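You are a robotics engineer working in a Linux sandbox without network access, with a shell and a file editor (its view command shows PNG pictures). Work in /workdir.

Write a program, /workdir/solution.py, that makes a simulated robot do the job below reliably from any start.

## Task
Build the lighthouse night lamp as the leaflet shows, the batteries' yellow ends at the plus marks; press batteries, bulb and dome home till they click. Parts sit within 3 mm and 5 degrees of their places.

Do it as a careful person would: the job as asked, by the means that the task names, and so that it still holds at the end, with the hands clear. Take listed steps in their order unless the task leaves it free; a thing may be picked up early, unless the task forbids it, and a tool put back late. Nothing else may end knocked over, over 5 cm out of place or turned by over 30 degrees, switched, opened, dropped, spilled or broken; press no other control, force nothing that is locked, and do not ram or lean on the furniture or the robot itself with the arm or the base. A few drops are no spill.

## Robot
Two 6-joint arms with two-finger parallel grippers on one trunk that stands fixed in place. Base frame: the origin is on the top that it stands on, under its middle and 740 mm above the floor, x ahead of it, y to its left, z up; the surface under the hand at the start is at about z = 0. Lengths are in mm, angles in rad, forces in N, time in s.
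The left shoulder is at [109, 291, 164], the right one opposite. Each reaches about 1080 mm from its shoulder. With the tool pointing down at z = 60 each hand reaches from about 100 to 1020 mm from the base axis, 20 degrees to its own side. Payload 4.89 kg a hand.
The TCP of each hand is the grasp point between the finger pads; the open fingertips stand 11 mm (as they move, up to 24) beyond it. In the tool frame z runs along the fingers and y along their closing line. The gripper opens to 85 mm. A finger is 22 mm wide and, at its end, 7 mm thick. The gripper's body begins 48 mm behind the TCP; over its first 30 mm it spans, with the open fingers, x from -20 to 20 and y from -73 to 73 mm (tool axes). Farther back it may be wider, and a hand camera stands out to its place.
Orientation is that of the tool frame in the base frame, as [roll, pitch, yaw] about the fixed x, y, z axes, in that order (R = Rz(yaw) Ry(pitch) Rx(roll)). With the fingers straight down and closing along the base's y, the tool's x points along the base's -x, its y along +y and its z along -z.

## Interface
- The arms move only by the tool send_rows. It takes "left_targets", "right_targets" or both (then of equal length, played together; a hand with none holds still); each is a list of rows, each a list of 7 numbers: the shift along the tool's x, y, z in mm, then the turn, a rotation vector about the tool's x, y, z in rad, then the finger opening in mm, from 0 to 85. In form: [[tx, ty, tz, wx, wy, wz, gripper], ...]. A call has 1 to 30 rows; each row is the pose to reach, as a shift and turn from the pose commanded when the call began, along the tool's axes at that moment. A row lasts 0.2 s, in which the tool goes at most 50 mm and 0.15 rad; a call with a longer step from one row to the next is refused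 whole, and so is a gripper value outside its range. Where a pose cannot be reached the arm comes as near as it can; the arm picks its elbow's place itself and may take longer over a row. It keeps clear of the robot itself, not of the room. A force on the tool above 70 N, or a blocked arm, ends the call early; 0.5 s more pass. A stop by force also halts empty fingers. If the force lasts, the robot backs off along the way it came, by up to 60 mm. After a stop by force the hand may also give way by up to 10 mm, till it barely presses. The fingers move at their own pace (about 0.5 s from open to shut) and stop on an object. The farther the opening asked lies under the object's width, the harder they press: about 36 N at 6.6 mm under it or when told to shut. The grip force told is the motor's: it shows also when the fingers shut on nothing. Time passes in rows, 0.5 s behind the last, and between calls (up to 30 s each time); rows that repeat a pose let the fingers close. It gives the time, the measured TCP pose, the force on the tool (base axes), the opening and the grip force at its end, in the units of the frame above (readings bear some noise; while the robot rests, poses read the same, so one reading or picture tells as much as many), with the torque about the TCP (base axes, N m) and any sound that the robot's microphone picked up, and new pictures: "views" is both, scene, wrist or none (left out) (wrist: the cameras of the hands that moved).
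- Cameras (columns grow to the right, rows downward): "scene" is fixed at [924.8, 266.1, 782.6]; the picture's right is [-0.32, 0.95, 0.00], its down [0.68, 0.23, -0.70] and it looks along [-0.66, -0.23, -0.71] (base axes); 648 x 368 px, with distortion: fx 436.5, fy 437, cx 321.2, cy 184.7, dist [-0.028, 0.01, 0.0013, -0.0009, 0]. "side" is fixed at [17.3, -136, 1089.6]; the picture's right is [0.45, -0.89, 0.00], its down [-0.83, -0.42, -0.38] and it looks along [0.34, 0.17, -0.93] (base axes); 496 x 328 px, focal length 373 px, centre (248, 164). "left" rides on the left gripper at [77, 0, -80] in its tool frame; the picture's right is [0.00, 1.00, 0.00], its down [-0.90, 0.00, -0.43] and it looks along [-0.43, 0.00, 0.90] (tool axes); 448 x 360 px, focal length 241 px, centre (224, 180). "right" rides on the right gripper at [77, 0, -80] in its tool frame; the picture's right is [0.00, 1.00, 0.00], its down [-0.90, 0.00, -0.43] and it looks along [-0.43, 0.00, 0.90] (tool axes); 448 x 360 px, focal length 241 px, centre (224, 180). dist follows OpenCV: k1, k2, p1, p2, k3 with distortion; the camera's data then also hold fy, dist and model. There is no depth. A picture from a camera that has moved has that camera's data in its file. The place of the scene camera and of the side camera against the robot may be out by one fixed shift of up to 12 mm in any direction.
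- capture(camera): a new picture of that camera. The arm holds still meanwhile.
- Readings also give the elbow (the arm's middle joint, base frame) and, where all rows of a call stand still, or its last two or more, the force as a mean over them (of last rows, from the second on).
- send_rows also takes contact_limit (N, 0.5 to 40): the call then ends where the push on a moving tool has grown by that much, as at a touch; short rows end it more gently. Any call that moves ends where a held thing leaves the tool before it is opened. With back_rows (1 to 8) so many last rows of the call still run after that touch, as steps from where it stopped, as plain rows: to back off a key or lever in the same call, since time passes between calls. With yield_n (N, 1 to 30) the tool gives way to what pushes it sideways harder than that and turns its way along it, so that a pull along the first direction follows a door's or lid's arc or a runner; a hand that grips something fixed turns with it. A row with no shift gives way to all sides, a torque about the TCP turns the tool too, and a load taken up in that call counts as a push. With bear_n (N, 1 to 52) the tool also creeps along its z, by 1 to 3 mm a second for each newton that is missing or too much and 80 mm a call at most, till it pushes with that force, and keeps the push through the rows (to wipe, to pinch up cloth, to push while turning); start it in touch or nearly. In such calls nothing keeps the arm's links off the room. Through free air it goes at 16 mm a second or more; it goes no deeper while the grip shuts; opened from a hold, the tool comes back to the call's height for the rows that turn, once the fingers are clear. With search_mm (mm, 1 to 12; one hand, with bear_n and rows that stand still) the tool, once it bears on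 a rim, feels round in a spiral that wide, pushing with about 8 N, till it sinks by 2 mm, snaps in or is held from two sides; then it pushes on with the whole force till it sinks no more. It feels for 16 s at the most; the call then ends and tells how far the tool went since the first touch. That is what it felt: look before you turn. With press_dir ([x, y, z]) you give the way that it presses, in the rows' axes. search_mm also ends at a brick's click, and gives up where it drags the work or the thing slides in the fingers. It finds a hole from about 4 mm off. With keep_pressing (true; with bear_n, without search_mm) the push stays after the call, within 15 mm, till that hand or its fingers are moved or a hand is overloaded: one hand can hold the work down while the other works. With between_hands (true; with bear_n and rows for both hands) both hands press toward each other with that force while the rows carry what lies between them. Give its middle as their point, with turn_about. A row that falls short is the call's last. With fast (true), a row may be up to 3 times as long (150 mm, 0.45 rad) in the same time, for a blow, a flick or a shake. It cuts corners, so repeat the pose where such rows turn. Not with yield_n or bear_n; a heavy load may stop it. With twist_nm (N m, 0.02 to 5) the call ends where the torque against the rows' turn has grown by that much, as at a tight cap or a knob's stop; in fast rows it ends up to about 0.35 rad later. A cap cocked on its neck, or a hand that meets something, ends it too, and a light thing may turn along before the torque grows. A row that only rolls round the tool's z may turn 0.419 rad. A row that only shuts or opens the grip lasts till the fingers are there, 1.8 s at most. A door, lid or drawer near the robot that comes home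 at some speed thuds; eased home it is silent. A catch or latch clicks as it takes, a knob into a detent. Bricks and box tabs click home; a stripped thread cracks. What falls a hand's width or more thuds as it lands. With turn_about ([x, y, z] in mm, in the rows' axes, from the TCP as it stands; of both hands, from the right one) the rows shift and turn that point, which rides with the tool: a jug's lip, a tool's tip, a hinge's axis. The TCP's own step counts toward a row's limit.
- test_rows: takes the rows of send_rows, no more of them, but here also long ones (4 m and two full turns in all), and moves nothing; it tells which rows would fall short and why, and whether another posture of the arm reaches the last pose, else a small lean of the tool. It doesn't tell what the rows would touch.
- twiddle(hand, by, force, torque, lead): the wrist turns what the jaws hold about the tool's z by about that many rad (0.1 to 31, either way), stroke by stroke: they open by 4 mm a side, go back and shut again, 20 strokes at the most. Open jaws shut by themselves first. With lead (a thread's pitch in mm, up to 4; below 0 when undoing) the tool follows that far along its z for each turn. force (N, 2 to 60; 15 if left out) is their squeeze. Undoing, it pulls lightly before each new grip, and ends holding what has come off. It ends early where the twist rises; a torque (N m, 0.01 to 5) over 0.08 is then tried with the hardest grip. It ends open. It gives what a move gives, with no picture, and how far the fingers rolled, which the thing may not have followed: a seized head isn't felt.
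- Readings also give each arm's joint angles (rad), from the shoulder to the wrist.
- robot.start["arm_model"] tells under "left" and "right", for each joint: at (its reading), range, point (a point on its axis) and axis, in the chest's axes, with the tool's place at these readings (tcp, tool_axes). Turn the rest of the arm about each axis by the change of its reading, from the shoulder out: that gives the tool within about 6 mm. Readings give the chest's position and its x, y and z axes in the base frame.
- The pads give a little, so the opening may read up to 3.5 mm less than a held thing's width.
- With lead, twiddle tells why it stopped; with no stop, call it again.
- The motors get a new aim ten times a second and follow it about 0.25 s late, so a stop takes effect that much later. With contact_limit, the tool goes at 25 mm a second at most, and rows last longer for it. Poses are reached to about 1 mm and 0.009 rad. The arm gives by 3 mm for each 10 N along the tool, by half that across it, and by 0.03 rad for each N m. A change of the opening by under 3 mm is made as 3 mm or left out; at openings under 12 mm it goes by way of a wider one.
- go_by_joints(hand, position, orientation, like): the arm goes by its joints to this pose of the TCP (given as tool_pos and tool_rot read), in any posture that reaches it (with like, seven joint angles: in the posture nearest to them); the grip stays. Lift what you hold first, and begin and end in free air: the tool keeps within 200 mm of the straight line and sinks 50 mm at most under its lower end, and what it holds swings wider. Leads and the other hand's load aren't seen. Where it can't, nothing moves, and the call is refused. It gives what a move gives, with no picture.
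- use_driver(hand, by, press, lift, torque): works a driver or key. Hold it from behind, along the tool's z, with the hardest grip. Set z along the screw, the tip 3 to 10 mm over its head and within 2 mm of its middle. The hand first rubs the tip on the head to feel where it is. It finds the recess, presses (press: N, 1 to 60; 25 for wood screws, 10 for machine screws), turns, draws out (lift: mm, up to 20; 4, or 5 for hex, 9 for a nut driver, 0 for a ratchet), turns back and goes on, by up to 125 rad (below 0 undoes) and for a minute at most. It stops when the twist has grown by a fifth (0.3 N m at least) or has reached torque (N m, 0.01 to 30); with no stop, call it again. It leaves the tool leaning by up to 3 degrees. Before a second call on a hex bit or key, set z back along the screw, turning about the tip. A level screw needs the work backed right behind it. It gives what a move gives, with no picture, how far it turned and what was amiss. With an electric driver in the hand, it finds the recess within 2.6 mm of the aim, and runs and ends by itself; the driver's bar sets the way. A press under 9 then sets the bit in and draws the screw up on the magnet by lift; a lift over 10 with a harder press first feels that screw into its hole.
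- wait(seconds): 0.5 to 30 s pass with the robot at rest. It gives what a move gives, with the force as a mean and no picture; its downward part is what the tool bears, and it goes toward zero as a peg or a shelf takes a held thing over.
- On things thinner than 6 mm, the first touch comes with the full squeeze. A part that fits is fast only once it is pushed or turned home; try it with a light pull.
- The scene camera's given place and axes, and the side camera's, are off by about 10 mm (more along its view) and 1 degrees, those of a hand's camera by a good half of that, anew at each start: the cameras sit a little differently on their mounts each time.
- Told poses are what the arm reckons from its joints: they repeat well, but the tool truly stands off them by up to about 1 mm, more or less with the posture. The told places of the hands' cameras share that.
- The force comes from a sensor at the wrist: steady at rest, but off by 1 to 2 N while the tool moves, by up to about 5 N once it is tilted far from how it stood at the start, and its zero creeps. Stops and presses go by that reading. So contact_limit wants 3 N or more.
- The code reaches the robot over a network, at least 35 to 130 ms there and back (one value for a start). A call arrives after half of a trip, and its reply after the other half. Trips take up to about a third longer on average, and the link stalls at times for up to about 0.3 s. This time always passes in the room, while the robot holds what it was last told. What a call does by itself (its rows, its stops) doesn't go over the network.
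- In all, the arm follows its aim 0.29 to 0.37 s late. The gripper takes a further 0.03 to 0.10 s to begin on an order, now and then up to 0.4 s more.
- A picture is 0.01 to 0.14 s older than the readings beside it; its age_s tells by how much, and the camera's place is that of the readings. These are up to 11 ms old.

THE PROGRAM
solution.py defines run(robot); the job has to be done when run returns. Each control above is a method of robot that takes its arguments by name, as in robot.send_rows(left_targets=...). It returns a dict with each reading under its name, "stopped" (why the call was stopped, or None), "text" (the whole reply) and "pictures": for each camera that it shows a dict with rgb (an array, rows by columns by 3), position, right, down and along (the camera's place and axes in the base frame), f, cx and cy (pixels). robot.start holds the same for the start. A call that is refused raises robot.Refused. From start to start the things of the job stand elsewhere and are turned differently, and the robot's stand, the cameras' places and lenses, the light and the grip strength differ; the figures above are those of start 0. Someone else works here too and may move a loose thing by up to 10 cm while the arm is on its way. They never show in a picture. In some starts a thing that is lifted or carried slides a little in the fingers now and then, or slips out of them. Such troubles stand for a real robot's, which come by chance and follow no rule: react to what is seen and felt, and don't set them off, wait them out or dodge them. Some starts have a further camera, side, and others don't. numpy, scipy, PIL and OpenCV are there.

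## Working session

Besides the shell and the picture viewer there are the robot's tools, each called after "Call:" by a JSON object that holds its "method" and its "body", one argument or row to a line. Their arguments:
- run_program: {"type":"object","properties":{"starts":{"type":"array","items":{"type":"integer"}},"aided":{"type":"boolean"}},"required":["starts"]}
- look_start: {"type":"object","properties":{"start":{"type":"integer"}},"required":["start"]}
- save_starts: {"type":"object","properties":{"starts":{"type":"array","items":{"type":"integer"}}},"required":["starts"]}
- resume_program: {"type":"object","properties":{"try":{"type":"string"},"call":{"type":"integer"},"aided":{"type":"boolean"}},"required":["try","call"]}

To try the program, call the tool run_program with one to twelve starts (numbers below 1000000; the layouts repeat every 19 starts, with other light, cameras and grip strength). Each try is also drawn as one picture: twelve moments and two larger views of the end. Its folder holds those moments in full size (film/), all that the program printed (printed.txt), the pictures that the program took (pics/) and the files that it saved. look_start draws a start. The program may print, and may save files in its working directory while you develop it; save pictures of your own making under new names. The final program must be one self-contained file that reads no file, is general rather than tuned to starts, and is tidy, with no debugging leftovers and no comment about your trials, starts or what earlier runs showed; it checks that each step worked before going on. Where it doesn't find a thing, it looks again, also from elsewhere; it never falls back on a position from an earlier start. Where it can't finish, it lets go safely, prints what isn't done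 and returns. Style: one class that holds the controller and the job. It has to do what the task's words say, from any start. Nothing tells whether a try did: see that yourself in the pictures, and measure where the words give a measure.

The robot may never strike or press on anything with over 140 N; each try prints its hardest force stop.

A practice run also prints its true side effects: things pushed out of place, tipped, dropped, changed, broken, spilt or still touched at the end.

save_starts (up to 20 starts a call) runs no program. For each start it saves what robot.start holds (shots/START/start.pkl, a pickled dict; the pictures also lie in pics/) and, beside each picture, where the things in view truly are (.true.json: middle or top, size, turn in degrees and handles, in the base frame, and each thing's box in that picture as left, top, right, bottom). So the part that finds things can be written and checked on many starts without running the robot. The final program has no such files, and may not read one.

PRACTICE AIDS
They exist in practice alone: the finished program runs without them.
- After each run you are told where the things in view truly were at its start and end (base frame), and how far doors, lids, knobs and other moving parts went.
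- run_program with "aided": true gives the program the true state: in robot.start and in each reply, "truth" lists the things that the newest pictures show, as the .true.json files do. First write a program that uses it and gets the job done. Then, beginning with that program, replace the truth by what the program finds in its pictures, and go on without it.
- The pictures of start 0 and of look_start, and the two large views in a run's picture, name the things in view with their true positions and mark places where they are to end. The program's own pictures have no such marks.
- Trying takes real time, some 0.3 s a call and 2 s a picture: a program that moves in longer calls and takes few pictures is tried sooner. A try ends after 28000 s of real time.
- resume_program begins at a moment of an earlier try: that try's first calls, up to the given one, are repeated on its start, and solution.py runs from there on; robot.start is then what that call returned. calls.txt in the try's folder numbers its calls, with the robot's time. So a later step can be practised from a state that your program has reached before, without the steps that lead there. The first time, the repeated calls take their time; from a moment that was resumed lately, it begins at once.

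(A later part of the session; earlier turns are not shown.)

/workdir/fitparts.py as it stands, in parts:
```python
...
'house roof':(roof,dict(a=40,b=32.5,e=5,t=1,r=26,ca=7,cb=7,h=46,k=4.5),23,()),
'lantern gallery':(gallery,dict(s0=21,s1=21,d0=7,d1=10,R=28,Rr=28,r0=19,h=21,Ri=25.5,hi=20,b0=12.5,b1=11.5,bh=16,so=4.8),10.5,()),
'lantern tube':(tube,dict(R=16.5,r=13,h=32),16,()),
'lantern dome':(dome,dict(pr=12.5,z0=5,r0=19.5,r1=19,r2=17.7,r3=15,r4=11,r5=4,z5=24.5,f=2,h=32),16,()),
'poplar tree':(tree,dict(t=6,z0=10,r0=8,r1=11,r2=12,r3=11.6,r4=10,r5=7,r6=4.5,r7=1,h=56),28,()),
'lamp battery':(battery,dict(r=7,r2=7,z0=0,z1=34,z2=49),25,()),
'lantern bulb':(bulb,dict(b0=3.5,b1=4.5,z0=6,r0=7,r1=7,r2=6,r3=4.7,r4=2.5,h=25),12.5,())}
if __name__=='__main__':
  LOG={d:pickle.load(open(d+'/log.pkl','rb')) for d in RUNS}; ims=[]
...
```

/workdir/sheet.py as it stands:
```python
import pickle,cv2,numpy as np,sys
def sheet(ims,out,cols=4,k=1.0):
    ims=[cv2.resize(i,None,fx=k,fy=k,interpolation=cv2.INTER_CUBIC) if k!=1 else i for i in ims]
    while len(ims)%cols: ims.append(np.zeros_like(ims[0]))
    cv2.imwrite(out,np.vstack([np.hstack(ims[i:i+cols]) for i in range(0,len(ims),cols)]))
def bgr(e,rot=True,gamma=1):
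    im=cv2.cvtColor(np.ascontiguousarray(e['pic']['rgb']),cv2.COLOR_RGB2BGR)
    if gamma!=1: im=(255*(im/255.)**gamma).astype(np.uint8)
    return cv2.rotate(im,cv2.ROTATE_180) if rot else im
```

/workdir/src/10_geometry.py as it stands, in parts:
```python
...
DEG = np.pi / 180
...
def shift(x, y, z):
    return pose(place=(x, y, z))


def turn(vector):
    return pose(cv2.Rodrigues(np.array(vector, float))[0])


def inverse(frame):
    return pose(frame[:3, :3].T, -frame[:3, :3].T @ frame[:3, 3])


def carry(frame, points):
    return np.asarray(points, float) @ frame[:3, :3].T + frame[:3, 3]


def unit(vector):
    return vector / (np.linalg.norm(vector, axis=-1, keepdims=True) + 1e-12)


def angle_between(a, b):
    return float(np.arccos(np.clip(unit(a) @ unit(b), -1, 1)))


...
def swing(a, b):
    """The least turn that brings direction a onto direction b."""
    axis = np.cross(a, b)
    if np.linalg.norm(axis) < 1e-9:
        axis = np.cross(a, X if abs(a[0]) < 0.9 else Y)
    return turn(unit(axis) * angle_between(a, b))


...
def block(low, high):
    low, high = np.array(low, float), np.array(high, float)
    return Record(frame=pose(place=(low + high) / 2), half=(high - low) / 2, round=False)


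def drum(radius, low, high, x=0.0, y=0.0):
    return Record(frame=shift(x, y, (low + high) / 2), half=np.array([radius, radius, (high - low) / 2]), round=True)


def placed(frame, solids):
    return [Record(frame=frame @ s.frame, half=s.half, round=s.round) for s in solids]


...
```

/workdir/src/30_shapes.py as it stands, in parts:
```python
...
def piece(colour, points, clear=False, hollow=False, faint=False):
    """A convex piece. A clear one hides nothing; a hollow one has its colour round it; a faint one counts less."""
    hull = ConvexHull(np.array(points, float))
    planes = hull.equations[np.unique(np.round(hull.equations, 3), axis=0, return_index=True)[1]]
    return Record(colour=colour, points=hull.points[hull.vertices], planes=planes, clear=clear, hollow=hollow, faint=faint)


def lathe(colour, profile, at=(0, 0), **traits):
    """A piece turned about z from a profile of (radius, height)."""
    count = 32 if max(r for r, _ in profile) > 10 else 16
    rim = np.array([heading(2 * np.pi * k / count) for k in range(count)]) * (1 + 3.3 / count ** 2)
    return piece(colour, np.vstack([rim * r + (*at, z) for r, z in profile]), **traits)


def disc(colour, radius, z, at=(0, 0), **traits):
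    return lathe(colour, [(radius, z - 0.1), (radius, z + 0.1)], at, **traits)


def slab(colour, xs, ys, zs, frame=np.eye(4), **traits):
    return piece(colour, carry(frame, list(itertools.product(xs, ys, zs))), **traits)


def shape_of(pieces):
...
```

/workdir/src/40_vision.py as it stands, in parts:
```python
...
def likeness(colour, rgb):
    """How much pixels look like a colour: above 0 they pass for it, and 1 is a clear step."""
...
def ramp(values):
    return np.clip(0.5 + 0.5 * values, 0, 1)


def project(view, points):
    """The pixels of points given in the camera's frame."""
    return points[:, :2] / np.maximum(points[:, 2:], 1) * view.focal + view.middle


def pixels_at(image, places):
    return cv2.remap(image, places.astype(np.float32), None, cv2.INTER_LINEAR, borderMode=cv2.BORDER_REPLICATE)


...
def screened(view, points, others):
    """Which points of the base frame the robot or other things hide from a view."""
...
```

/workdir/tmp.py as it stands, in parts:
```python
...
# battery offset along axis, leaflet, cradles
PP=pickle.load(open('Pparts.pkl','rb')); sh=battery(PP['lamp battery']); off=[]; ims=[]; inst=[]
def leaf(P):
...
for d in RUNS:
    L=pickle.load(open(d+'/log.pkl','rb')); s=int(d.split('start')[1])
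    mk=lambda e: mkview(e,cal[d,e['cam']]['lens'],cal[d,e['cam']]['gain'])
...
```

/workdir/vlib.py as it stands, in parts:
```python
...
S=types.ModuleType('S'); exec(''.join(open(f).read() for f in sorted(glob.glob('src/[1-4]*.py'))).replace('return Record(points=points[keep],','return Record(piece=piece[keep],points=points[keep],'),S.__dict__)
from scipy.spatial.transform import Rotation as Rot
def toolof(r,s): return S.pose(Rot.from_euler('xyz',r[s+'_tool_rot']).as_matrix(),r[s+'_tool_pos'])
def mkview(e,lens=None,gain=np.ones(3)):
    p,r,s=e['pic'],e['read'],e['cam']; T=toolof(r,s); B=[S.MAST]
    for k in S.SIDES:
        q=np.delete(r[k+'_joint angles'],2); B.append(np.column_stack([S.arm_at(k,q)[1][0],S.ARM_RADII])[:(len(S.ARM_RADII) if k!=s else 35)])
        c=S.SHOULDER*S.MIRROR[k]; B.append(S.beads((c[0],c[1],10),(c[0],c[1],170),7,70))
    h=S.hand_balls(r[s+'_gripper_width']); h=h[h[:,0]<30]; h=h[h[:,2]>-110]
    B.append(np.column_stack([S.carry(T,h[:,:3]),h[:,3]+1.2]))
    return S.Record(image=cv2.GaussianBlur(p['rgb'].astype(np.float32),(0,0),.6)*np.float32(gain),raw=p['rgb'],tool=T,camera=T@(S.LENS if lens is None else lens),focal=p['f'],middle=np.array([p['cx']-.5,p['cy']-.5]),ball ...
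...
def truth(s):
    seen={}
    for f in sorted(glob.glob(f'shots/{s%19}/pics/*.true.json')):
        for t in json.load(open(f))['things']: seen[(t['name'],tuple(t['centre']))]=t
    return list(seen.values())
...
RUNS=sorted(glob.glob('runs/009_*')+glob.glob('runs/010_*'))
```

```bash
cd /workdir && ls shots; python3 -c "
from vlib import *
for s in range(9,19):
    T=truth(s); 
    if not T: print(s,'none'); continue
    y0=[t['centre'][1] for t in T if 'island' in t['name']]
    sh=lambda n:{'keeper house':'house','house roof':'roof','widest tower ring':'R1','second widest tower ring':'R2','second narrowest tower ring':'R3','narrowest tower ring':'R4'}.get(n,n.split()[-1])
    print(s,'y0',y0,' '.join(f\"{sh(t['name'])}({t['centre'][0]:.0f},{t['centre'][1]:.0f},{t['centre'][2]:.0f}\"+(f\" T{t['tilt']}\" if t['tilt'] else '')+(f\" y{t['yaw']:.0f}\" if any(k in t['name'] for k in ('house','batt')) else '')+')' for t in T if 'island' not in t['name'] and 'leaf' not in t['name'] and 'board' not in t['name']))
"; ls shots/9 shots/9/pics
```

```text
0
1
10
11
12
13
14
15
16
17
18
2
3
4
5
6
7
8
9
9 y0 [] house(395,-280,29 y-90) roof(406,-434,32 y125) R1(393,95,27) R2(406,274,27) R3(491,286,24 T14) R4(320,110,27) gallery(305,-405,20) tube(218,302,25) tree(145,20,28) tree(139,92,28) battery(164,-150,7 y-12) battery(150,-242,7 y-1) bulb(149,260,7 T90) dome(231,-487,18 T9)
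10 y0 [-80.0] house(420,-267,29 y-86) roof(442,-445,32 y7) R1(426,113,27) R2(320,205,27) R3(417,249,27) R4(320,110,27) gallery(305,-405,20) tube(84,185,16) tree(62,127,28) tree(270,328,13 T101) battery(134,-282,7 y-98) battery(161,3,7 y143) bulb(141,214,7 T90) dome(202,-468,25)
11 y0 [20.0] house(406,-199,29 y-46) roof(469,-365,32 y-77) R1(415,215,27) R2(477,390,25 T17) R3(415,310,27) R4(320,210,27) gallery(305,-305,20) tube(166,392,16 T90) tree(264,409,37) tree(155,-27,28) battery(153,-202,7 y94) battery(158,-120,7 y119) bulb(186,285,11 T128) dome(142,-282,16)
12 y0 [20.0] house(411,-197,29 y-8) roof(414,-350,32 y-118) R1(429,222,27) R2(342,423,24 T15) R3(395,322,27) R4(320,210,27) gallery(305,-305,20) tube(203,423,21 T20) tree(235,190,37) tree(158,154,28) battery(158,34,7 y139) battery(147,-164,7 T74 y68) bulb(163,281,7 T90) dome(134,-296,16)
13 y0 [20.0] house(448,-185,29 y67) roof(462,-353,32 y-83) R1(415,215,27) R2(320,305,27) R3(435,357,27) R4(320,210,27) gallery(305,-305,20) tube(152,306,16) tree(105,124,28) tree(197,25,37) battery(176,-235,7 y-70) battery(163,-23,7 y178) bulb(213,387,16 T90) dome(153,-302,16)
14 y0 [20.0] house(395,-180,29 y-90) roof(472,-344,32 y-172) R1(425,237,27) R2(484,389,24 T15) R3(390,332,27) R4(320,210,27) gallery(305,-305,20) tube(235,310,25) tree(145,-71,28) tree(126,235,28) battery(166,-122,7 y-158) battery(149,9,7 y14) bulb(200,424,7 T90) dome(133,-281,16)
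15 y0 [20.0] house(443,-181,29 y152) roof(411,-376,31 T12 y135) R1(421,227,27) R2(320,305,27) R3(455,370,27) R4(320,210,27) gallery(311,-368,20) tube(235,310,25) tree(156,150,28) tree(171,-49,28) battery(129,-175,7 y166) battery(164,-229,7 y-29) bulb(173,361,7 T90) dome(124,-299,16)
16 y0 [20.0] house(419,-188,29 y10) roof(446,-275,32 y176) R1(405,202,27) R2(433,386,27) R3(401,283,27) R4(320,210,27) gallery(305,-305,20) tube(117,283,16) tree(82,180,28) tree(153,307,12 T90) battery(172,-110,7 y102) battery(164,-209,7 y165) bulb(186,401,9 T114) dome(120,-300,16)
17 y0 [-80.0] house(395,-280,29 y-90) roof(440,-441,32 y46) R1(398,119,27) R2(456,290,27) R3(430,192,27) R4(320,110,27) gallery(305,-405,20) tube(96,214,16) tree(57,120,28) tree(287,296,37) battery(170,-175,7 y6) battery(150,-53,7 y-18) bulb(147,237,7 T90) dome(239,-455,25)
18 y0 [-80.0] house(395,-280,29 y-90) roof(418,-477,31 T15 y-16) R1(453,110,27) R2(320,205,27) R3(434,271,27) R4(320,110,27) gallery(481,-382,18 T22) tube(98,228,16) tree(101,84,28) tree(137,162,12 T90) battery(167,-252,7 T22 y150) battery(149,-312,7 y-29) bulb(178,316,7 T90) dome(227,-380,25)
shots/9:
pics
start.pkl

shots/9/pics:
000_left.json
000_left.png
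000_left.true.json
000_right.json
000_right.png
000_right.true.json
000_scene.json
000_scene.png
000_scene.true.json
000_side.json
000_side.png
000_side.true.json
```

```bash
cd /workdir && cat > src/35_kit.py <<'EOF'


# ---------------------------------------------------------------------------- the kit
# A part's frame lies in the middle of its underside. The base's frame has the door's side at -y.

HOUSE_AT, TOWER_AT, PEGS = (40.0, 16.0), (-64.0, 14.0), ((-21.7, -52.4), (90.7, -52.4))
BOARD_TOP, ISLAND_TOP = 9.0, 20.0
SHORE = ((-54.3, 71.9), (74.9, 69.1), (108.6, 28.9), (111.9, -47.8), (87.9, -71.1), (-18.0, -73.7), (-78.9, -56.3),
         (-106.1, -18.4), (-100.3, 48.2))
HOLDER_AT = (-345.0, -100.0)


def island():
    """The base with its battery holder, as a shape and as solids."""
    middle = shift(*HOUSE_AT, 0)
    shore = [(x, y, ISLAND_TOP) for x, y in SHORE]
    pieces = [slab("blue", (-125, 125), (-85, 85), (0, 6.4)),
              piece("grey", shore + [(1.068 * x, 1.062 * y, 6.4) for x, y in SHORE]),
              piece("grey", shore + [(x, y, z + 0.1) for x, y, z in shore], clear=True),
              lathe("grey", [(24.1, 20), (24.1, 24.2)], TOWER_AT), disc("grey", 23.5, 25.7, TOWER_AT),
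              disc("yellow", 4.6, 25.8, TOWER_AT)]
    solids = [block((-125, -85, 0), (125, 85, 6.4)), block((-112, -76, 0), (117, 76, 20)), drum(24.2, 20, 26, *TOWER_AT)]
    for peg in PEGS:
        pieces += [lathe("grey", [(2.6, 20), (2.6, 27.6)], peg), disc("grey", 2.6, 27.6, peg)]
        solids.append(drum(2.6, 20, 28, *peg))
    for s, t in itertools.product((1, -1), repeat=2):
        pieces.append(slab("white", (30.2 * s, 43.6 * s), (34.9 * t, 39.1 * t), (19.9, 20.1), middle))
        walls = [((15.4 * s, 20.8 * s), (15.5 * t + 8 * u, 15.5 * t + 10.2 * u), (20, 30.8)) for u in (1, -1)]
        walls.append(((29.8 * s, 33.3 * s), (19.2 * t, 26.3 * t), (20, 25.4)))
        if s > 0:
            pieces.append(slab("white", (34.8, 39), (30.3 * t, 43.7 * t), (19.9, 20.1), middle))
        if t > 0:
            walls.append(((25.8 * s, 28.9 * s), (-22.7, 22.7), (20, 32.8)))
        pieces += [slab("black", *wall, middle) for wall in walls]
        solids += placed(middle, [block(np.min(wall, 1), np.max(wall, 1)) for wall in walls])
    return shape_of(pieces), solids


def rests_of(points, folds, centre):
    """The poses in which a body lies still on a flat top at z = 0, with its centre over the origin."""
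    if folds in (0, 4):
        profile = np.column_stack([np.hypot(points[:, 0], points[:, 1]), points[:, 2]]).round(1)
        points = np.array([(r * s, y, z) for r, z in profile for s in (1, -1) for y in (-99, 99)])
    hull, found = ConvexHull(points), []
    for plane in np.unique(hull.equations.round(2), axis=0):
        rest = swing(unit(plane[:3]), -Z) @ shift(*-centre)
        laid = carry(rest, points)
        foot = laid[laid[:, 2] < laid[:, 2].min() + 0.3]
        wanted = abs(plane[1]) < 0.1 and plane[0] > -0.01 if folds in (0, 4) else True
        if wanted and len(foot) > 2 and np.all(foot[:, :2].min(0) < -2) and np.all(foot[:, :2].max(0) > 2) \
                and all(angle_between(rest[2, :3], other[2, :3]) > 0.2 for other in found):
            found.append(shift(0, 0, -laid[:, 2].min()) @ rest)
    return sorted(found, key=lambda rest: -rest[2, 2])


def kind_of(name, pieces, solids, places, grips, folds=0, depth=6.0, clicks=False, centre=None):
    """A kind of part.

    places: where it belongs on the base; depth: how far it sinks into its seat; folds: how often it
    looks the same in a turn (0 if always); grips: (height, width, closing line or None for any).
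    """
    shape = shape_of(pieces)
    centre = shape.middle if centre is None else centre * Z
    return Record(name=name, shape=shape, colour=pieces[0].colour, solids=solids, places=places, grips=grips, folds=folds,
                  depth=depth, clicks=clicks, centre=centre, rests=rests_of(shape.points, folds, centre),
                  skin=skin(solids, 5.0), size=np.ptp(shape.points, axis=0))


def ring(name, colour, radius, level):
    pieces = [lathe(colour, [(radius, 0), (radius - 2, 29.8)]), disc(colour, radius - 2, 29.8),
              lathe(colour, [(radius - 6.2, 29.8), (radius - 6.2, 34.8), (radius - 7.6, 36)]),
              disc(colour, radius - 7.6, 36), disc("yellow", 4.9, 36.1)]
    if colour == "white":
        pieces += [slab("black", (-2.2, 2.2), (radius - 1.7, radius - 0.7), (12.4, 20), turn(Z * k * np.pi / 2)) for k in range(4)]
    return kind_of(name, pieces, [drum(radius, 0, 15), drum(radius - 1, 15, 30), drum(radius - 6, 30, 36)],
                   [shift(*TOWER_AT, ISLAND_TOP + 30 * level)], [(15, 2 * radius - 1, None)], 4 * (colour == "white"))


def kit():
    """The kinds of parts in the leaflet's order."""
    house = [slab("white", (-37, 37), (-30, 30), (0, 39.9)),
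             slab("white", (-33.6, 33.6), (-26.6, 26.6), (39.8, 39.9), clear=True, hollow=True),
             slab("blue", (-6.1, 6.1), (-30.4, -30), (0.1, 25.3))]
    for s in (1, -1):
        house += [slab("black", (14.3 * s, 27.5 * s), (-30.4, -30), (16, 27.2)),
                  slab("black", (37 * s, 37.4 * s), (-6.6, 6.6), (16, 27.2))]
    gable = ((-32.6, 6.3), (32.6, 6.3), (-32.6, 7.3), (32.6, 7.3), (0, 27))
    roof = [piece("red", [(x, y, z) for x in (-40, 40) for y, z in gable]), slab("grey", (-8, 8), (-7, 7), (15, 45.8)),
            slab("black", (-3.8, 3.8), (-3.8, 3.8), (45.8, 46)), slab("red", (-33, 33), (-26, 26), (0, 6.3), faint=True)]
    slopes = [block((-40, -half, 0), (40, half, top)) for half, top in ((32.6, 12), (24, 17), (16, 22), (8, 27))]
    crown = [(8.6, 11.1), (10.7, 15), (11.2, 21), (11.7, 28), (11.1, 36), (9.2, 44), (5.1, 50), (2.6, 55.2)]
    gallery = [lathe("black", [(27.6, 8.5), (27.6, 12)]), lathe("black", [(20.8, 0), (21, 8.5)]),
               lathe("black", [(27.9, 19.6), (27.9, 20.8)], clear=True), disc("black", 25, 19.8, clear=True, hollow=True),
               lathe("black", [(13.2, 12), (13.2, 15.6)]), disc("black", 13.2, 16.6), disc("black", 4.6, 16.7)]
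    tube = [lathe("glass", [(16.5, 0), (16.5, 31.8)], clear=True), disc("glass", 16.5, 31.8, clear=True, faint=True)]
    tube += [disc("glass", 13.4, z, clear=True, hollow=True, faint=True) for z in (0.1, 31.8)]
    dome = [lathe("red", [(19.2, 4.6), (19.5, 9), (19, 13), (17, 17), (12.3, 21), (4, 24.5)]),
            lathe("red", [(12.6, 0), (12.6, 4.6)]), lathe("red", [(1.7, 22), (1.7, 31.2)])]
    bulb = [lathe("yellow", [(7, 5.2), (7.1, 18), (6.4, 21), (5.2, 23), (2.9, 24.8)]), lathe("grey", [(3.6, 0), (4, 1.2), (4, 5.2)])]
    cell = [lathe("blue", [(6.8, 0.5), (6.8, 32.9)]), lathe("yellow", [(7.1, 32.9), (7.1, 48.4)])]
    cradles = [shift(HOUSE_AT[0] - 25, HOUSE_AT[1] + y, 28) @ turn(Y * np.pi / 2) for y in (15.5, -15.5)]
    top = ISLAND_TOP + 120
    return [
        kind_of("battery", cell, [drum(7, 0, 50)], cradles, [(25, 14, None)], clicks=True, centre=25),
        kind_of("house", house, [block((-37, -30, 0), (37, 30, 40))], [shift(*HOUSE_AT, ISLAND_TOP)],
                [(24, 60, Y), (24, 74, X)], 1, 5.5),
        kind_of("roof", roof, slopes + [block((-8, -7, 20), (8, 7, 46))], [shift(*HOUSE_AT, ISLAND_TOP + 34)],
                [(39, 14, Y), (39, 16, X)], 2, centre=13),
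        kind_of("tree", [lathe("green", crown), lathe("brown", [(6.6, 0), (6.6, 11.1)])],
                [drum(6.6, 0, 11), drum(11.7, 11, 44), drum(8, 44, 56)], [shift(*peg, ISLAND_TOP) for peg in PEGS],
                [(29, 23.5, None)], depth=8.0),
        ring("widest ring", "red", 29, 0), ring("second widest ring", "white", 27, 1),
        ring("second narrowest ring", "red", 25, 2), ring("narrowest ring", "white", 23, 3),
        kind_of("gallery", gallery, [drum(21, 0, 8.5), drum(28, 8.5, 21)], [shift(*TOWER_AT, top)], [(13, 55.5, None)], centre=9),
        kind_of("bulb", bulb, [drum(4, 0, 5), drum(7, 5, 25)], [shift(*TOWER_AT, top + 11.5)], [(14, 14, None)],
                depth=5.0, clicks=True, centre=13.5),
        kind_of("tube", tube, [drum(16.5, 0, 32)], [shift(*TOWER_AT, top + 12)], [(19, 33, None)], depth=4.6),
        kind_of("dome", dome, [drum(12.6, 0, 5), drum(19.5, 5, 18), drum(13, 18, 25), drum(2, 25, 32)],
                [shift(*TOWER_AT, top + 39.2)], [(10, 39, None)], depth=4.8, clicks=True, centre=12)]


BASE_SHAPE, BASE_SOLIDS = island()
KIT = kit()
FITTINGS = [drum(9, 0, 7.5, *HOLDER_AT), drum(3, 0, 9, -234, -100), drum(3, 0, 9, -170, -100)]
FITTINGS += [block((x - 4, y - 11, 0), (x + 4, y + 11, 15)) for x in (165, 196) for y in (-54, -101)]
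BOARD = block((-390, -140, -BOARD_TOP), (390, 140, 0))
EOF
python3 -c "
from vlib import *
for k in S.KIT: print(k.name,[(round(np.degrees(np.arccos(r[2,2]))),round(S.carry(r,k.centre)[2],1)) for r in k.rests],len(k.skin),k.size.round(0))
"
```

```text
battery [(0, np.float64(24.5)), (89, np.float64(7.1)), (180, np.float64(23.4))] 180 [14. 14. 48.]
house [(0, np.float64(20.0)), (89, np.float64(37.5)), (89, np.float64(37.5)), (90, np.float64(30.2)), (90, np.float64(30.2)), (180, np.float64(20.0))] 144 [75. 60. 40.]
roof [(0, np.float64(13.0)), (90, np.float64(40.0)), (90, np.float64(40.0)), (124, np.float64(24.0)), (124, np.float64(24.0)), (137, np.float64(31.2)), (137, np.float64(31.2)), (137, np.float64(31.2)), (137, np.float64(31.2)), (149, np.float64(32.4)), (149, np.float64(32.4)), (180, np.float64(33.0))] 516 [80. 65. 46.]
tree [(0, np.float64(27.6)), (180, np.float64(27.6))] 304 [23. 23. 55.]
widest ring [(0, np.float64(18.1)), (94, np.float64(27.9)), (180, np.float64(18.1))] 569 [58. 58. 36.]
second widest ring [(0, np.float64(18.1)), (180, np.float64(18.1))] 530 [54. 54. 36.]
second narrowest ring [(0, np.float64(18.1)), (94, np.float64(23.9)), (131, np.float64(25.2)), (180, np.float64(18.1))] 496 [50. 50. 36.]
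narrowest ring [(0, np.float64(18.1)), (180, np.float64(18.1))] 457 [46. 46. 36.]
gallery [(0, np.float64(9.0)), (180, np.float64(11.8))] 285 [56. 56. 21.]
bulb [(0, np.float64(13.5)), (89, np.float64(7.2)), (180, np.float64(11.3))] 123 [14. 14. 25.]
tube [(0, np.float64(16.0)), (90, np.float64(16.6)), (180, np.float64(16.0))] 232 [33. 33. 32.]
dome [(0, np.float64(12.0)), (137, np.float64(15.3))] 297 [39. 39. 31.]
```

```bash
cd /workdir && python3 - <<'EOF'
s=open('src/35_kit.py').read()
a=s.index('def rests_of'); b=s.index('def ring(')
s=s[:a]+'''def kind_of(name, pieces, solids, places, grips, tips, folds=0, depth=6.0, clicks=False, centre=None):
    """A kind of part.

    places: where it belongs on the base. grips: (height, width, closing line or None for any).
    tips: the turns, in degrees, that lay it into its other poses of rest. folds: how often it
    looks the same in a turn (0 if always). depth: how far it sinks into its seat.
    """
    shape = shape_of(pieces)
    centre = shape.middle if centre is None else centre * Z
    rests = [turn(np.array(tip) * DEG) @ shift(*-centre) for tip in [0 * Z, *tips]]
    return Record(name=name, shape=shape, colour=pieces[0].colour, solids=solids, places=places, grips=grips, folds=folds,
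                  rests=[shift(0, 0, -carry(rest, shape.points)[:, 2].min()) @ rest for rest in rests], depth=depth,
                  clicks=clicks, centre=centre, skin=skin(solids, 5.0), size=np.ptp(shape.points, axis=0))


'''+s[b:]
s=s.replace('''[(15, 2 * radius - 1, None)], 4 * (colour == "white"))''','''[(15, 2 * radius - 1, None)], [94 * Y, 180 * Y],
                   4 * (colour == "white"))''')
s=s.replace('[(25, 14, None)], clicks','[(25, 14, None)], [90 * Y, 180 * Y], clicks')
s=s.replace('[(24, 60, Y), (24, 74, X)], 1, 5.5)','[(24, 60, Y), (24, 74, X)], [90 * X, -90 * X, 90 * Y, -90 * Y, 180 * Y], 1, 5.5)')
s=s.replace('[(39, 14, Y), (39, 16, X)], 2, centre','[(39, 14, Y), (39, 16, X)], [90 * Y, 124 * X], 2, centre')
s=s.replace('[(29, 23.5, None)], depth','[(29, 23.5, None)], [90 * Y], depth')
s=s.replace('[shift(*TOWER_AT, top)], [(13, 55.5, None)], centre=9)','[shift(*TOWER_AT, top)], [(13, 55.5, None)],\n                [90 * Y, 180 * Y], centre=9)')
s=s.replace('[(14, 14, None)],\n                depth','[(14, 14, None)],\n                [90 * Y], depth')
s=s.replace('[(19, 33, None)], depth','[(19, 33, None)], [90 * Y], depth')
s=s.replace('[(10, 39, None)], depth','[(10, 39, None)], [137 * Y], depth')
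open('src/35_kit.py','w').write(s)
EOF
cat > src/45_search.py <<'EOF'


# ---------------------------------------------------------------------------- finding things

WORK_LOW, WORK_HIGH = np.array([-20.0, -640.0]), np.array([640.0, 640.0])


def ground(base, points):
    """The height of the table, the board or the base under points."""
    x, y = np.moveaxis(np.abs(carry(inverse(base), points)[..., :2]), -1, 0)
    return BOARD_TOP * ((x < 390) & (y < 140)) + 6.4 * ((x < 125) & (y < 85)) + 13.6 * ((x < 106) & (y < 72))


def spots(kind, view, base, others, low=WORK_LOW, high=WORK_HIGH, most=6):
    """Places where a view shows a patch of a kind's colour and about its size, as (strength, place)."""
    cell, height = 3.0, np.median(kind.size) * 0.5
    grid = np.stack(np.meshgrid(np.arange(low[0], high[0], cell), np.arange(low[1], high[1], cell), [height]), -1)[:, :, 0]
    grid[..., 2] += BOARD_TOP / 2
    seen = carry(inverse(view.camera), grid)
    places = project(view, seen.reshape(-1, 3)).reshape(*grid.shape[:2], 2)
    valid = np.all((places > 0) & (places < view.image.shape[1::-1]), axis=-1) & (seen[..., 2] > 40)
    like = likeness(kind.colour, pixels_at(cv2.blur(view.image, (2, 2)), places)).astype(np.float32)
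    girth = np.median(kind.size) / cell
    around = cv2.morphologyEx(cv2.GaussianBlur(like, (0, 0), 1), cv2.MORPH_OPEN, np.ones((int(2 * girth + 5),) * 2))
    response = cv2.GaussianBlur(np.clip(like - around, 0, 3) * ramp(like) * valid, (0, 0), 0.3 * girth)
    peaks = (response == cv2.dilate(response, np.ones((int(0.6 * girth + 2),) * 2))) & (response > 0.3) & valid
    strengths, points = response[peaks], grid[peaks]
    points[:, 2] = ground(base, points) + height
    free = ~screened(view, points, others) if len(points) else np.zeros(0, bool)
    return sorted(zip(strengths[free], points[free]), key=lambda spot: -spot[0])[:most]


def scale_of(views, point):
    """Pixels for a mm at a point, in the nearest of some views."""
    return max(view.focal / np.linalg.norm(point - view.camera[:3, 3]) for view in views)


def guesses(kind, point, base, rests):
    """Poses in which a part may lie about a point: at rest on the level, or leaning off the board's edge."""
    local = carry(inverse(base), point)
    beyond = np.abs(local[:2]) - (390, 140)
    for rest in rests:
        upright = abs(rest[2, 2]) > 0.99
        turns = np.arange(0, 360 / (max(kind.folds, 1) if upright else 1), 45) if kind.folds or not upright else [0]
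        for angle in turns:
            level = shift(point[0], point[1], ground(base, point)) @ turn(Z * angle * DEG) @ rest
            yield level
            for k in np.flatnonzero((beyond > -8) & (beyond < 0.6 * kind.size.max()) & (beyond[::-1] < 15)):
                middle, outward = carry(level, kind.centre), base[:3, k] * np.sign(local[k])
                lean = np.arctan2(BOARD_TOP, 0.45 * kind.size.max() + beyond[k])
                yield shift(middle[0], middle[1], carry(rest, kind.centre)[2] + 4.5) \
                    @ turn(np.cross(Z, outward) * lean) @ shift(*-middle) @ level


def spot_fit(kind, point, views, base, others, rests, spread=12.0):
    """The best pose of a part near a point."""
    scale = scale_of(views, point)
    wide = [max(2.0, spread * scale * share) for share in (1, 0.6, 0.35)]
    tried = [fit(kind.shape, guess, views, others, [spread, spread, 0.7, 0.02, 0.02, 0.4], wide)
             for guess in guesses(kind, point, base, rests)]
    best = sorted(tried, key=lambda found: -found.score)[:3]
    return max((fit(kind.shape, found.frame, views, others, [4, 4, 1.5, 0.08, 0.08, 0.2], (3, 2)) for found in best),
               key=lambda found: found.score)


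def showing(views, point, others, most=2):
    """The nearest views that have a point in sight."""
    good = []
    for view in views:
        seen = carry(inverse(view.camera), point)[None]
        pixel = project(view, seen)[0]
        if seen[0, 2] > 40 and np.all((pixel > 8) & (pixel < np.array(view.image.shape[1::-1]) - 8)) \
                and not screened(view, point[None], others)[0]:
            good.append(view)
    return sorted(good, key=lambda view: np.linalg.norm(point - view.camera[:3, 3]))[:most]


def candidates(kind, views, base, others, rests, **region):
    """Poses in which the views may show a part of some kind, the best first."""
    points = []
    for _, point in sorted((s for view in views for s in spots(kind, view, base, others, **region)), key=lambda s: -s[0]):
        if all(np.linalg.norm(point - other) > 4 + 0.15 * kind.size.max() for other in points):
            points.append(point)
    found = []
    for point in points:
        chosen = showing(views, point, others)
        if chosen:
            found.append(spot_fit(kind, point, chosen, base, others, rests))
    return sorted(found, key=lambda f: -f.score)
EOF
cat > ts.py <<'EOF'
from vlib import *
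import sys,time
from multiprocessing import Pool
cal=pickle.load(open('cal.pkl','rb'))
NM={'battery':'lamp battery','house':'keeper house','roof':'house roof','tree':'poplar tree','gallery':'lantern gallery','bulb':'lantern bulb','tube':'lantern tube','dome':'lantern dome'}
def tn(k): return NM.get(k.name,k.name.replace(' ring',' tower ring'))
LEAF=S.shape_of([S.slab('white',(0,2),(-210,210),(0,297))])
def one(d):
    cv2.setNumThreads(1)
    L=pickle.load(open(d+'/log.pkl','rb')); out=[d]; es=[e for e in L if e['name'] in('first','cal','survey')]
    V=[mkview(e,cal[d,e['cam']]['lens'],cal[d,e['cam']]['gain']) for e in es]; B=cal[d,'left']['F']; T=es[-1]['things']
    lf=[t for t in truth(int(d.split('start')[1])) if 'leaflet' in t['name']][0]['centre']
    O=[S.Record(shape=S.BASE_SHAPE,frame=B),S.Record(shape=LEAF,frame=S.shift(lf[0]-96,lf[1],0)@S.turn(S.Y*26.5*S.DEG))]
    for k in S.KIT:
        if len(sys.argv)>1 and not any(a in k.name for a in sys.argv[1:]): continue
        t0=time.time(); rests=k.rests[1:2] if k.name=='battery' else k.rests[:2] if k.name in('tree','bulb','tube') else k.rests[:1]
        C=S.candidates(k,V,B,O,rests); tr=[t for kk,t in T.items() if kk[0]==tn(k)]
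        def err(c): return min([np.linalg.norm(S.carry(c.frame,k.shape.middle)-t['centre']) for t in tr]+[999])
        good=[max([(round(c.score,2),round(np.linalg.norm(S.carry(c.frame,k.shape.middle)-t['centre']),1)) for c in C if np.linalg.norm(S.carry(c.frame,k.shape.middle)-t['centre'])<8]+[(0,0)]) for t in tr]
        bad=[c for c in C if err(c)>=8][:1]
        def near(c):
            p=S.carry(c.frame,k.shape.middle); kk=min(T,key=lambda kk:np.linalg.norm(T[kk]['centre']-p)); return kk[0][-14:] if np.linalg.norm(T[kk]['centre']-p)<30 else np.round(p[:2]).tolist()
        flag=not good or min(g[0] for g in good)<max([c.score for c in bad]+[.45])+.03
        if flag or len(sys.argv)>1: out.append(f"  {k.name} n={len(C)} {time.time()-t0:.1f}s good={[(float(a),float(b)) for a,b in good]} tilt={[t['tilt'] for t in tr]} bad={[(round(float(c.score),2),round(float(c.shown),1),near(c)) for c in bad]}")
    return '\n'.join(out)
if __name__=='__main__':
    t0=time.time()
    for o in Pool(2).imap(one,RUNS): print(o)
    print(time.time()-t0)
EOF
OMP_NUM_THREADS=1 OPENBLAS_NUM_THREADS=1 timeout 570 python3 ts.py
```

```text
runs/009_start11
  house n=63 8.6s good=[(0.0, 0.0)] tilt=[0] bad=[(0.37, 0.5, [433.0, -161.0])]
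  second widest ring n=62 3.9s good=[(0.0, 0.0)] tilt=[17] bad=[(0.34, 1.8, 'est tower ring')]
  tube n=64 8.8s good=[(0.0, 0.0)] tilt=[90] bad=[(0.44, 0.7, [512.0, -105.0])]
runs/009_start2
  house n=62 8.9s good=[(0.0, 0.0)] tilt=[0] bad=[(0.29, 2.0, [416.0, 275.0])]
  roof n=12 0.9s good=[(0.0, 0.0)] tilt=[0] bad=[(0.33, 1.4, 'est tower ring')]
  gallery n=50 1.8s good=[(0.0, 0.0)] tilt=[18] bad=[(0.2, 2.0, [401.0, -308.0])]
  tube n=61 9.0s good=[(0.0, 0.0)] tilt=[0] bad=[(0.4, 1.9, [429.0, -277.0])]
runs/010_start1
  house n=60 8.7s good=[(0.0, 0.0)] tilt=[0] bad=[(0.57, 0.7, 'keeper house')]
  tube n=50 8.0s good=[(0.0, 0.0)] tilt=[0] bad=[(0.32, 1.0, [510.0, -48.0])]
runs/010_start10
  house n=58 8.1s good=[(0.0, 0.0)] tilt=[0] bad=[(0.45, 0.6, [630.0, -270.0])]
  roof n=11 0.9s good=[(0.0, 0.0)] tilt=[0] bad=[(0.45, 2.0, 'house roof')]
  tube n=51 7.9s good=[(0.0, 0.0)] tilt=[0] bad=[(0.32, 2.0, [223.0, 295.0])]
runs/010_start12
  house n=56 8.9s good=[(0.0, 0.0)] tilt=[0] bad=[(0.3, 0.7, [511.0, -127.0])]
  roof n=13 1.0s good=[(0.0, 0.0)] tilt=[0] bad=[(0.29, 2.0, 'house roof')]
  bulb n=27 2.8s good=[(0.8, 0.5)] tilt=[90] bad=[(0.81, 2.0, 'lamp battery')]
  tube n=55 8.9s good=[(0.0, 0.0)] tilt=[20] bad=[(0.28, 2.0, [229.0, -351.0])]
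runs/010_start16
  roof n=13 1.0s good=[(0.0, 0.0)] tilt=[0] bad=[(0.29, 1.9, 'house roof')]
  tube n=59 9.4s good=[(0.24, 5.0)] tilt=[0] bad=[(0.47, 0.9, [505.0, 151.0])]
runs/010_start18
  house n=63 9.3s good=[(0.0, 0.0)] tilt=[0] bad=[(0.3, 0.7, [637.0, -259.0])]
  roof n=12 0.9s good=[(0.0, 0.0)] tilt=[15] bad=[(0.38, 2.0, 'house roof')]
  gallery n=48 1.9s good=[(0.0, 0.0)] tilt=[22] bad=[(0.24, 1.6, 'keeper house')]
  tube n=51 8.1s good=[(0.0, 0.0)] tilt=[0] bad=[(0.51, 0.6, [515.0, -179.0])]
runs/010_start3
  house n=58 8.5s good=[(0.0, 0.0)] tilt=[0] bad=[(0.31, 1.0, 'keeper house')]
  roof n=11 1.0s good=[(0.0, 0.0)] tilt=[0] bad=[(0.26, 1.8, [398.0, -330.0])]
  gallery n=41 1.7s good=[(0.39, 2.8)] tilt=[0] bad=[(0.24, 2.0, [228.0, 339.0])]
  tube n=49 7.7s good=[(0.0, 0.0)] tilt=[0] bad=[(0.45, 1.0, [514.0, -104.0])]
runs/010_start4
  house n=64 10.0s good=[(0.0, 0.0)] tilt=[0] bad=[(0.33, 2.0, [326.0, -434.0])]
  tree n=34 4.4s good=[(0.0, 0.0), (0.84, 1.1)] tilt=[0, 0] bad=[(0.74, 1.8, 'poplar tree')]
  gallery n=51 2.1s good=[(0.0, 0.0)] tilt=[19] bad=[(0.23, 2.0, 'antern gallery')]
  tube n=51 8.3s good=[(0.0, 0.0)] tilt=[0] bad=[(0.39, 1.0, [515.0, -157.0])]
runs/010_start5
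  house n=60 9.2s good=[(0.0, 0.0)] tilt=[0] bad=[(0.39, 0.4, [473.0, -197.0])]
  roof n=12 1.0s good=[(0.0, 0.0)] tilt=[0] bad=[(0.36, 2.0, 'house roof')]
  tube n=53 7.9s good=[(0.0, 0.0)] tilt=[20] bad=[(0.51, 0.7, [515.0, 150.0])]
runs/010_start6
  house n=59 8.3s good=[(0.0, 0.0)] tilt=[0] bad=[(0.44, 0.7, [632.0, -253.0])]
  roof n=12 1.2s good=[(0.0, 0.0)] tilt=[11] bad=[(0.49, 1.9, 'house roof')]
  tube n=48 7.3s good=[(0.0, 0.0)] tilt=[0] bad=[(0.53, 0.7, [199.0, -47.0])]
runs/010_start7
  tube n=54 8.3s good=[(0.0, 0.0)] tilt=[0] bad=[(0.51, 0.7, [512.0, -159.0])]
230.83829307556152
```

```bash
cd /workdir && cat > tmp.py <<'EOF'
from vlib import *
import sys
from ts import tn,cal
ims=[]
for d in RUNS[:12:1]:
    L=pickle.load(open(d+'/log.pkl','rb')); es=[e for e in L if e['name'] in('first','cal','survey')]
    V=[mkview(e,cal[d,e['cam']]['lens'],cal[d,e['cam']]['gain']) for e in es]; T=es[-1]['things']
    for n,c in (('lantern tube','glass'),('lantern gallery','black'),('keeper house','white')):
        t=T.get((n,0)); vs=S.showing(V,t['centre'],[],1) if t else []
        if not vs: ims+=[np.zeros((130,130,3),np.uint8)]*2; continue
        v=vs[0]; m=S.project(v,S.carry(S.inverse(v.camera),t['centre'])[None])[0]; k=130/(130*S.scale_of([v],t['centre']))
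        A=np.array([[k,0,65-k*m[0]],[0,k,65-k*m[1]]]); im=cv2.warpAffine(v.image,A,(130,130),flags=cv2.INTER_LINEAR)
        lk=S.likeness(c,im); ims+=[np.clip(im[...,::-1]*1.2,0,255).astype(np.uint8),cv2.cvtColor(np.clip(128+lk*18,0,255).astype(np.uint8),cv2.COLOR_GRAY2BGR)]
sheet(ims,'v/a.png',12)
EOF
python3 tmp.py
```

```text
(no output)
```

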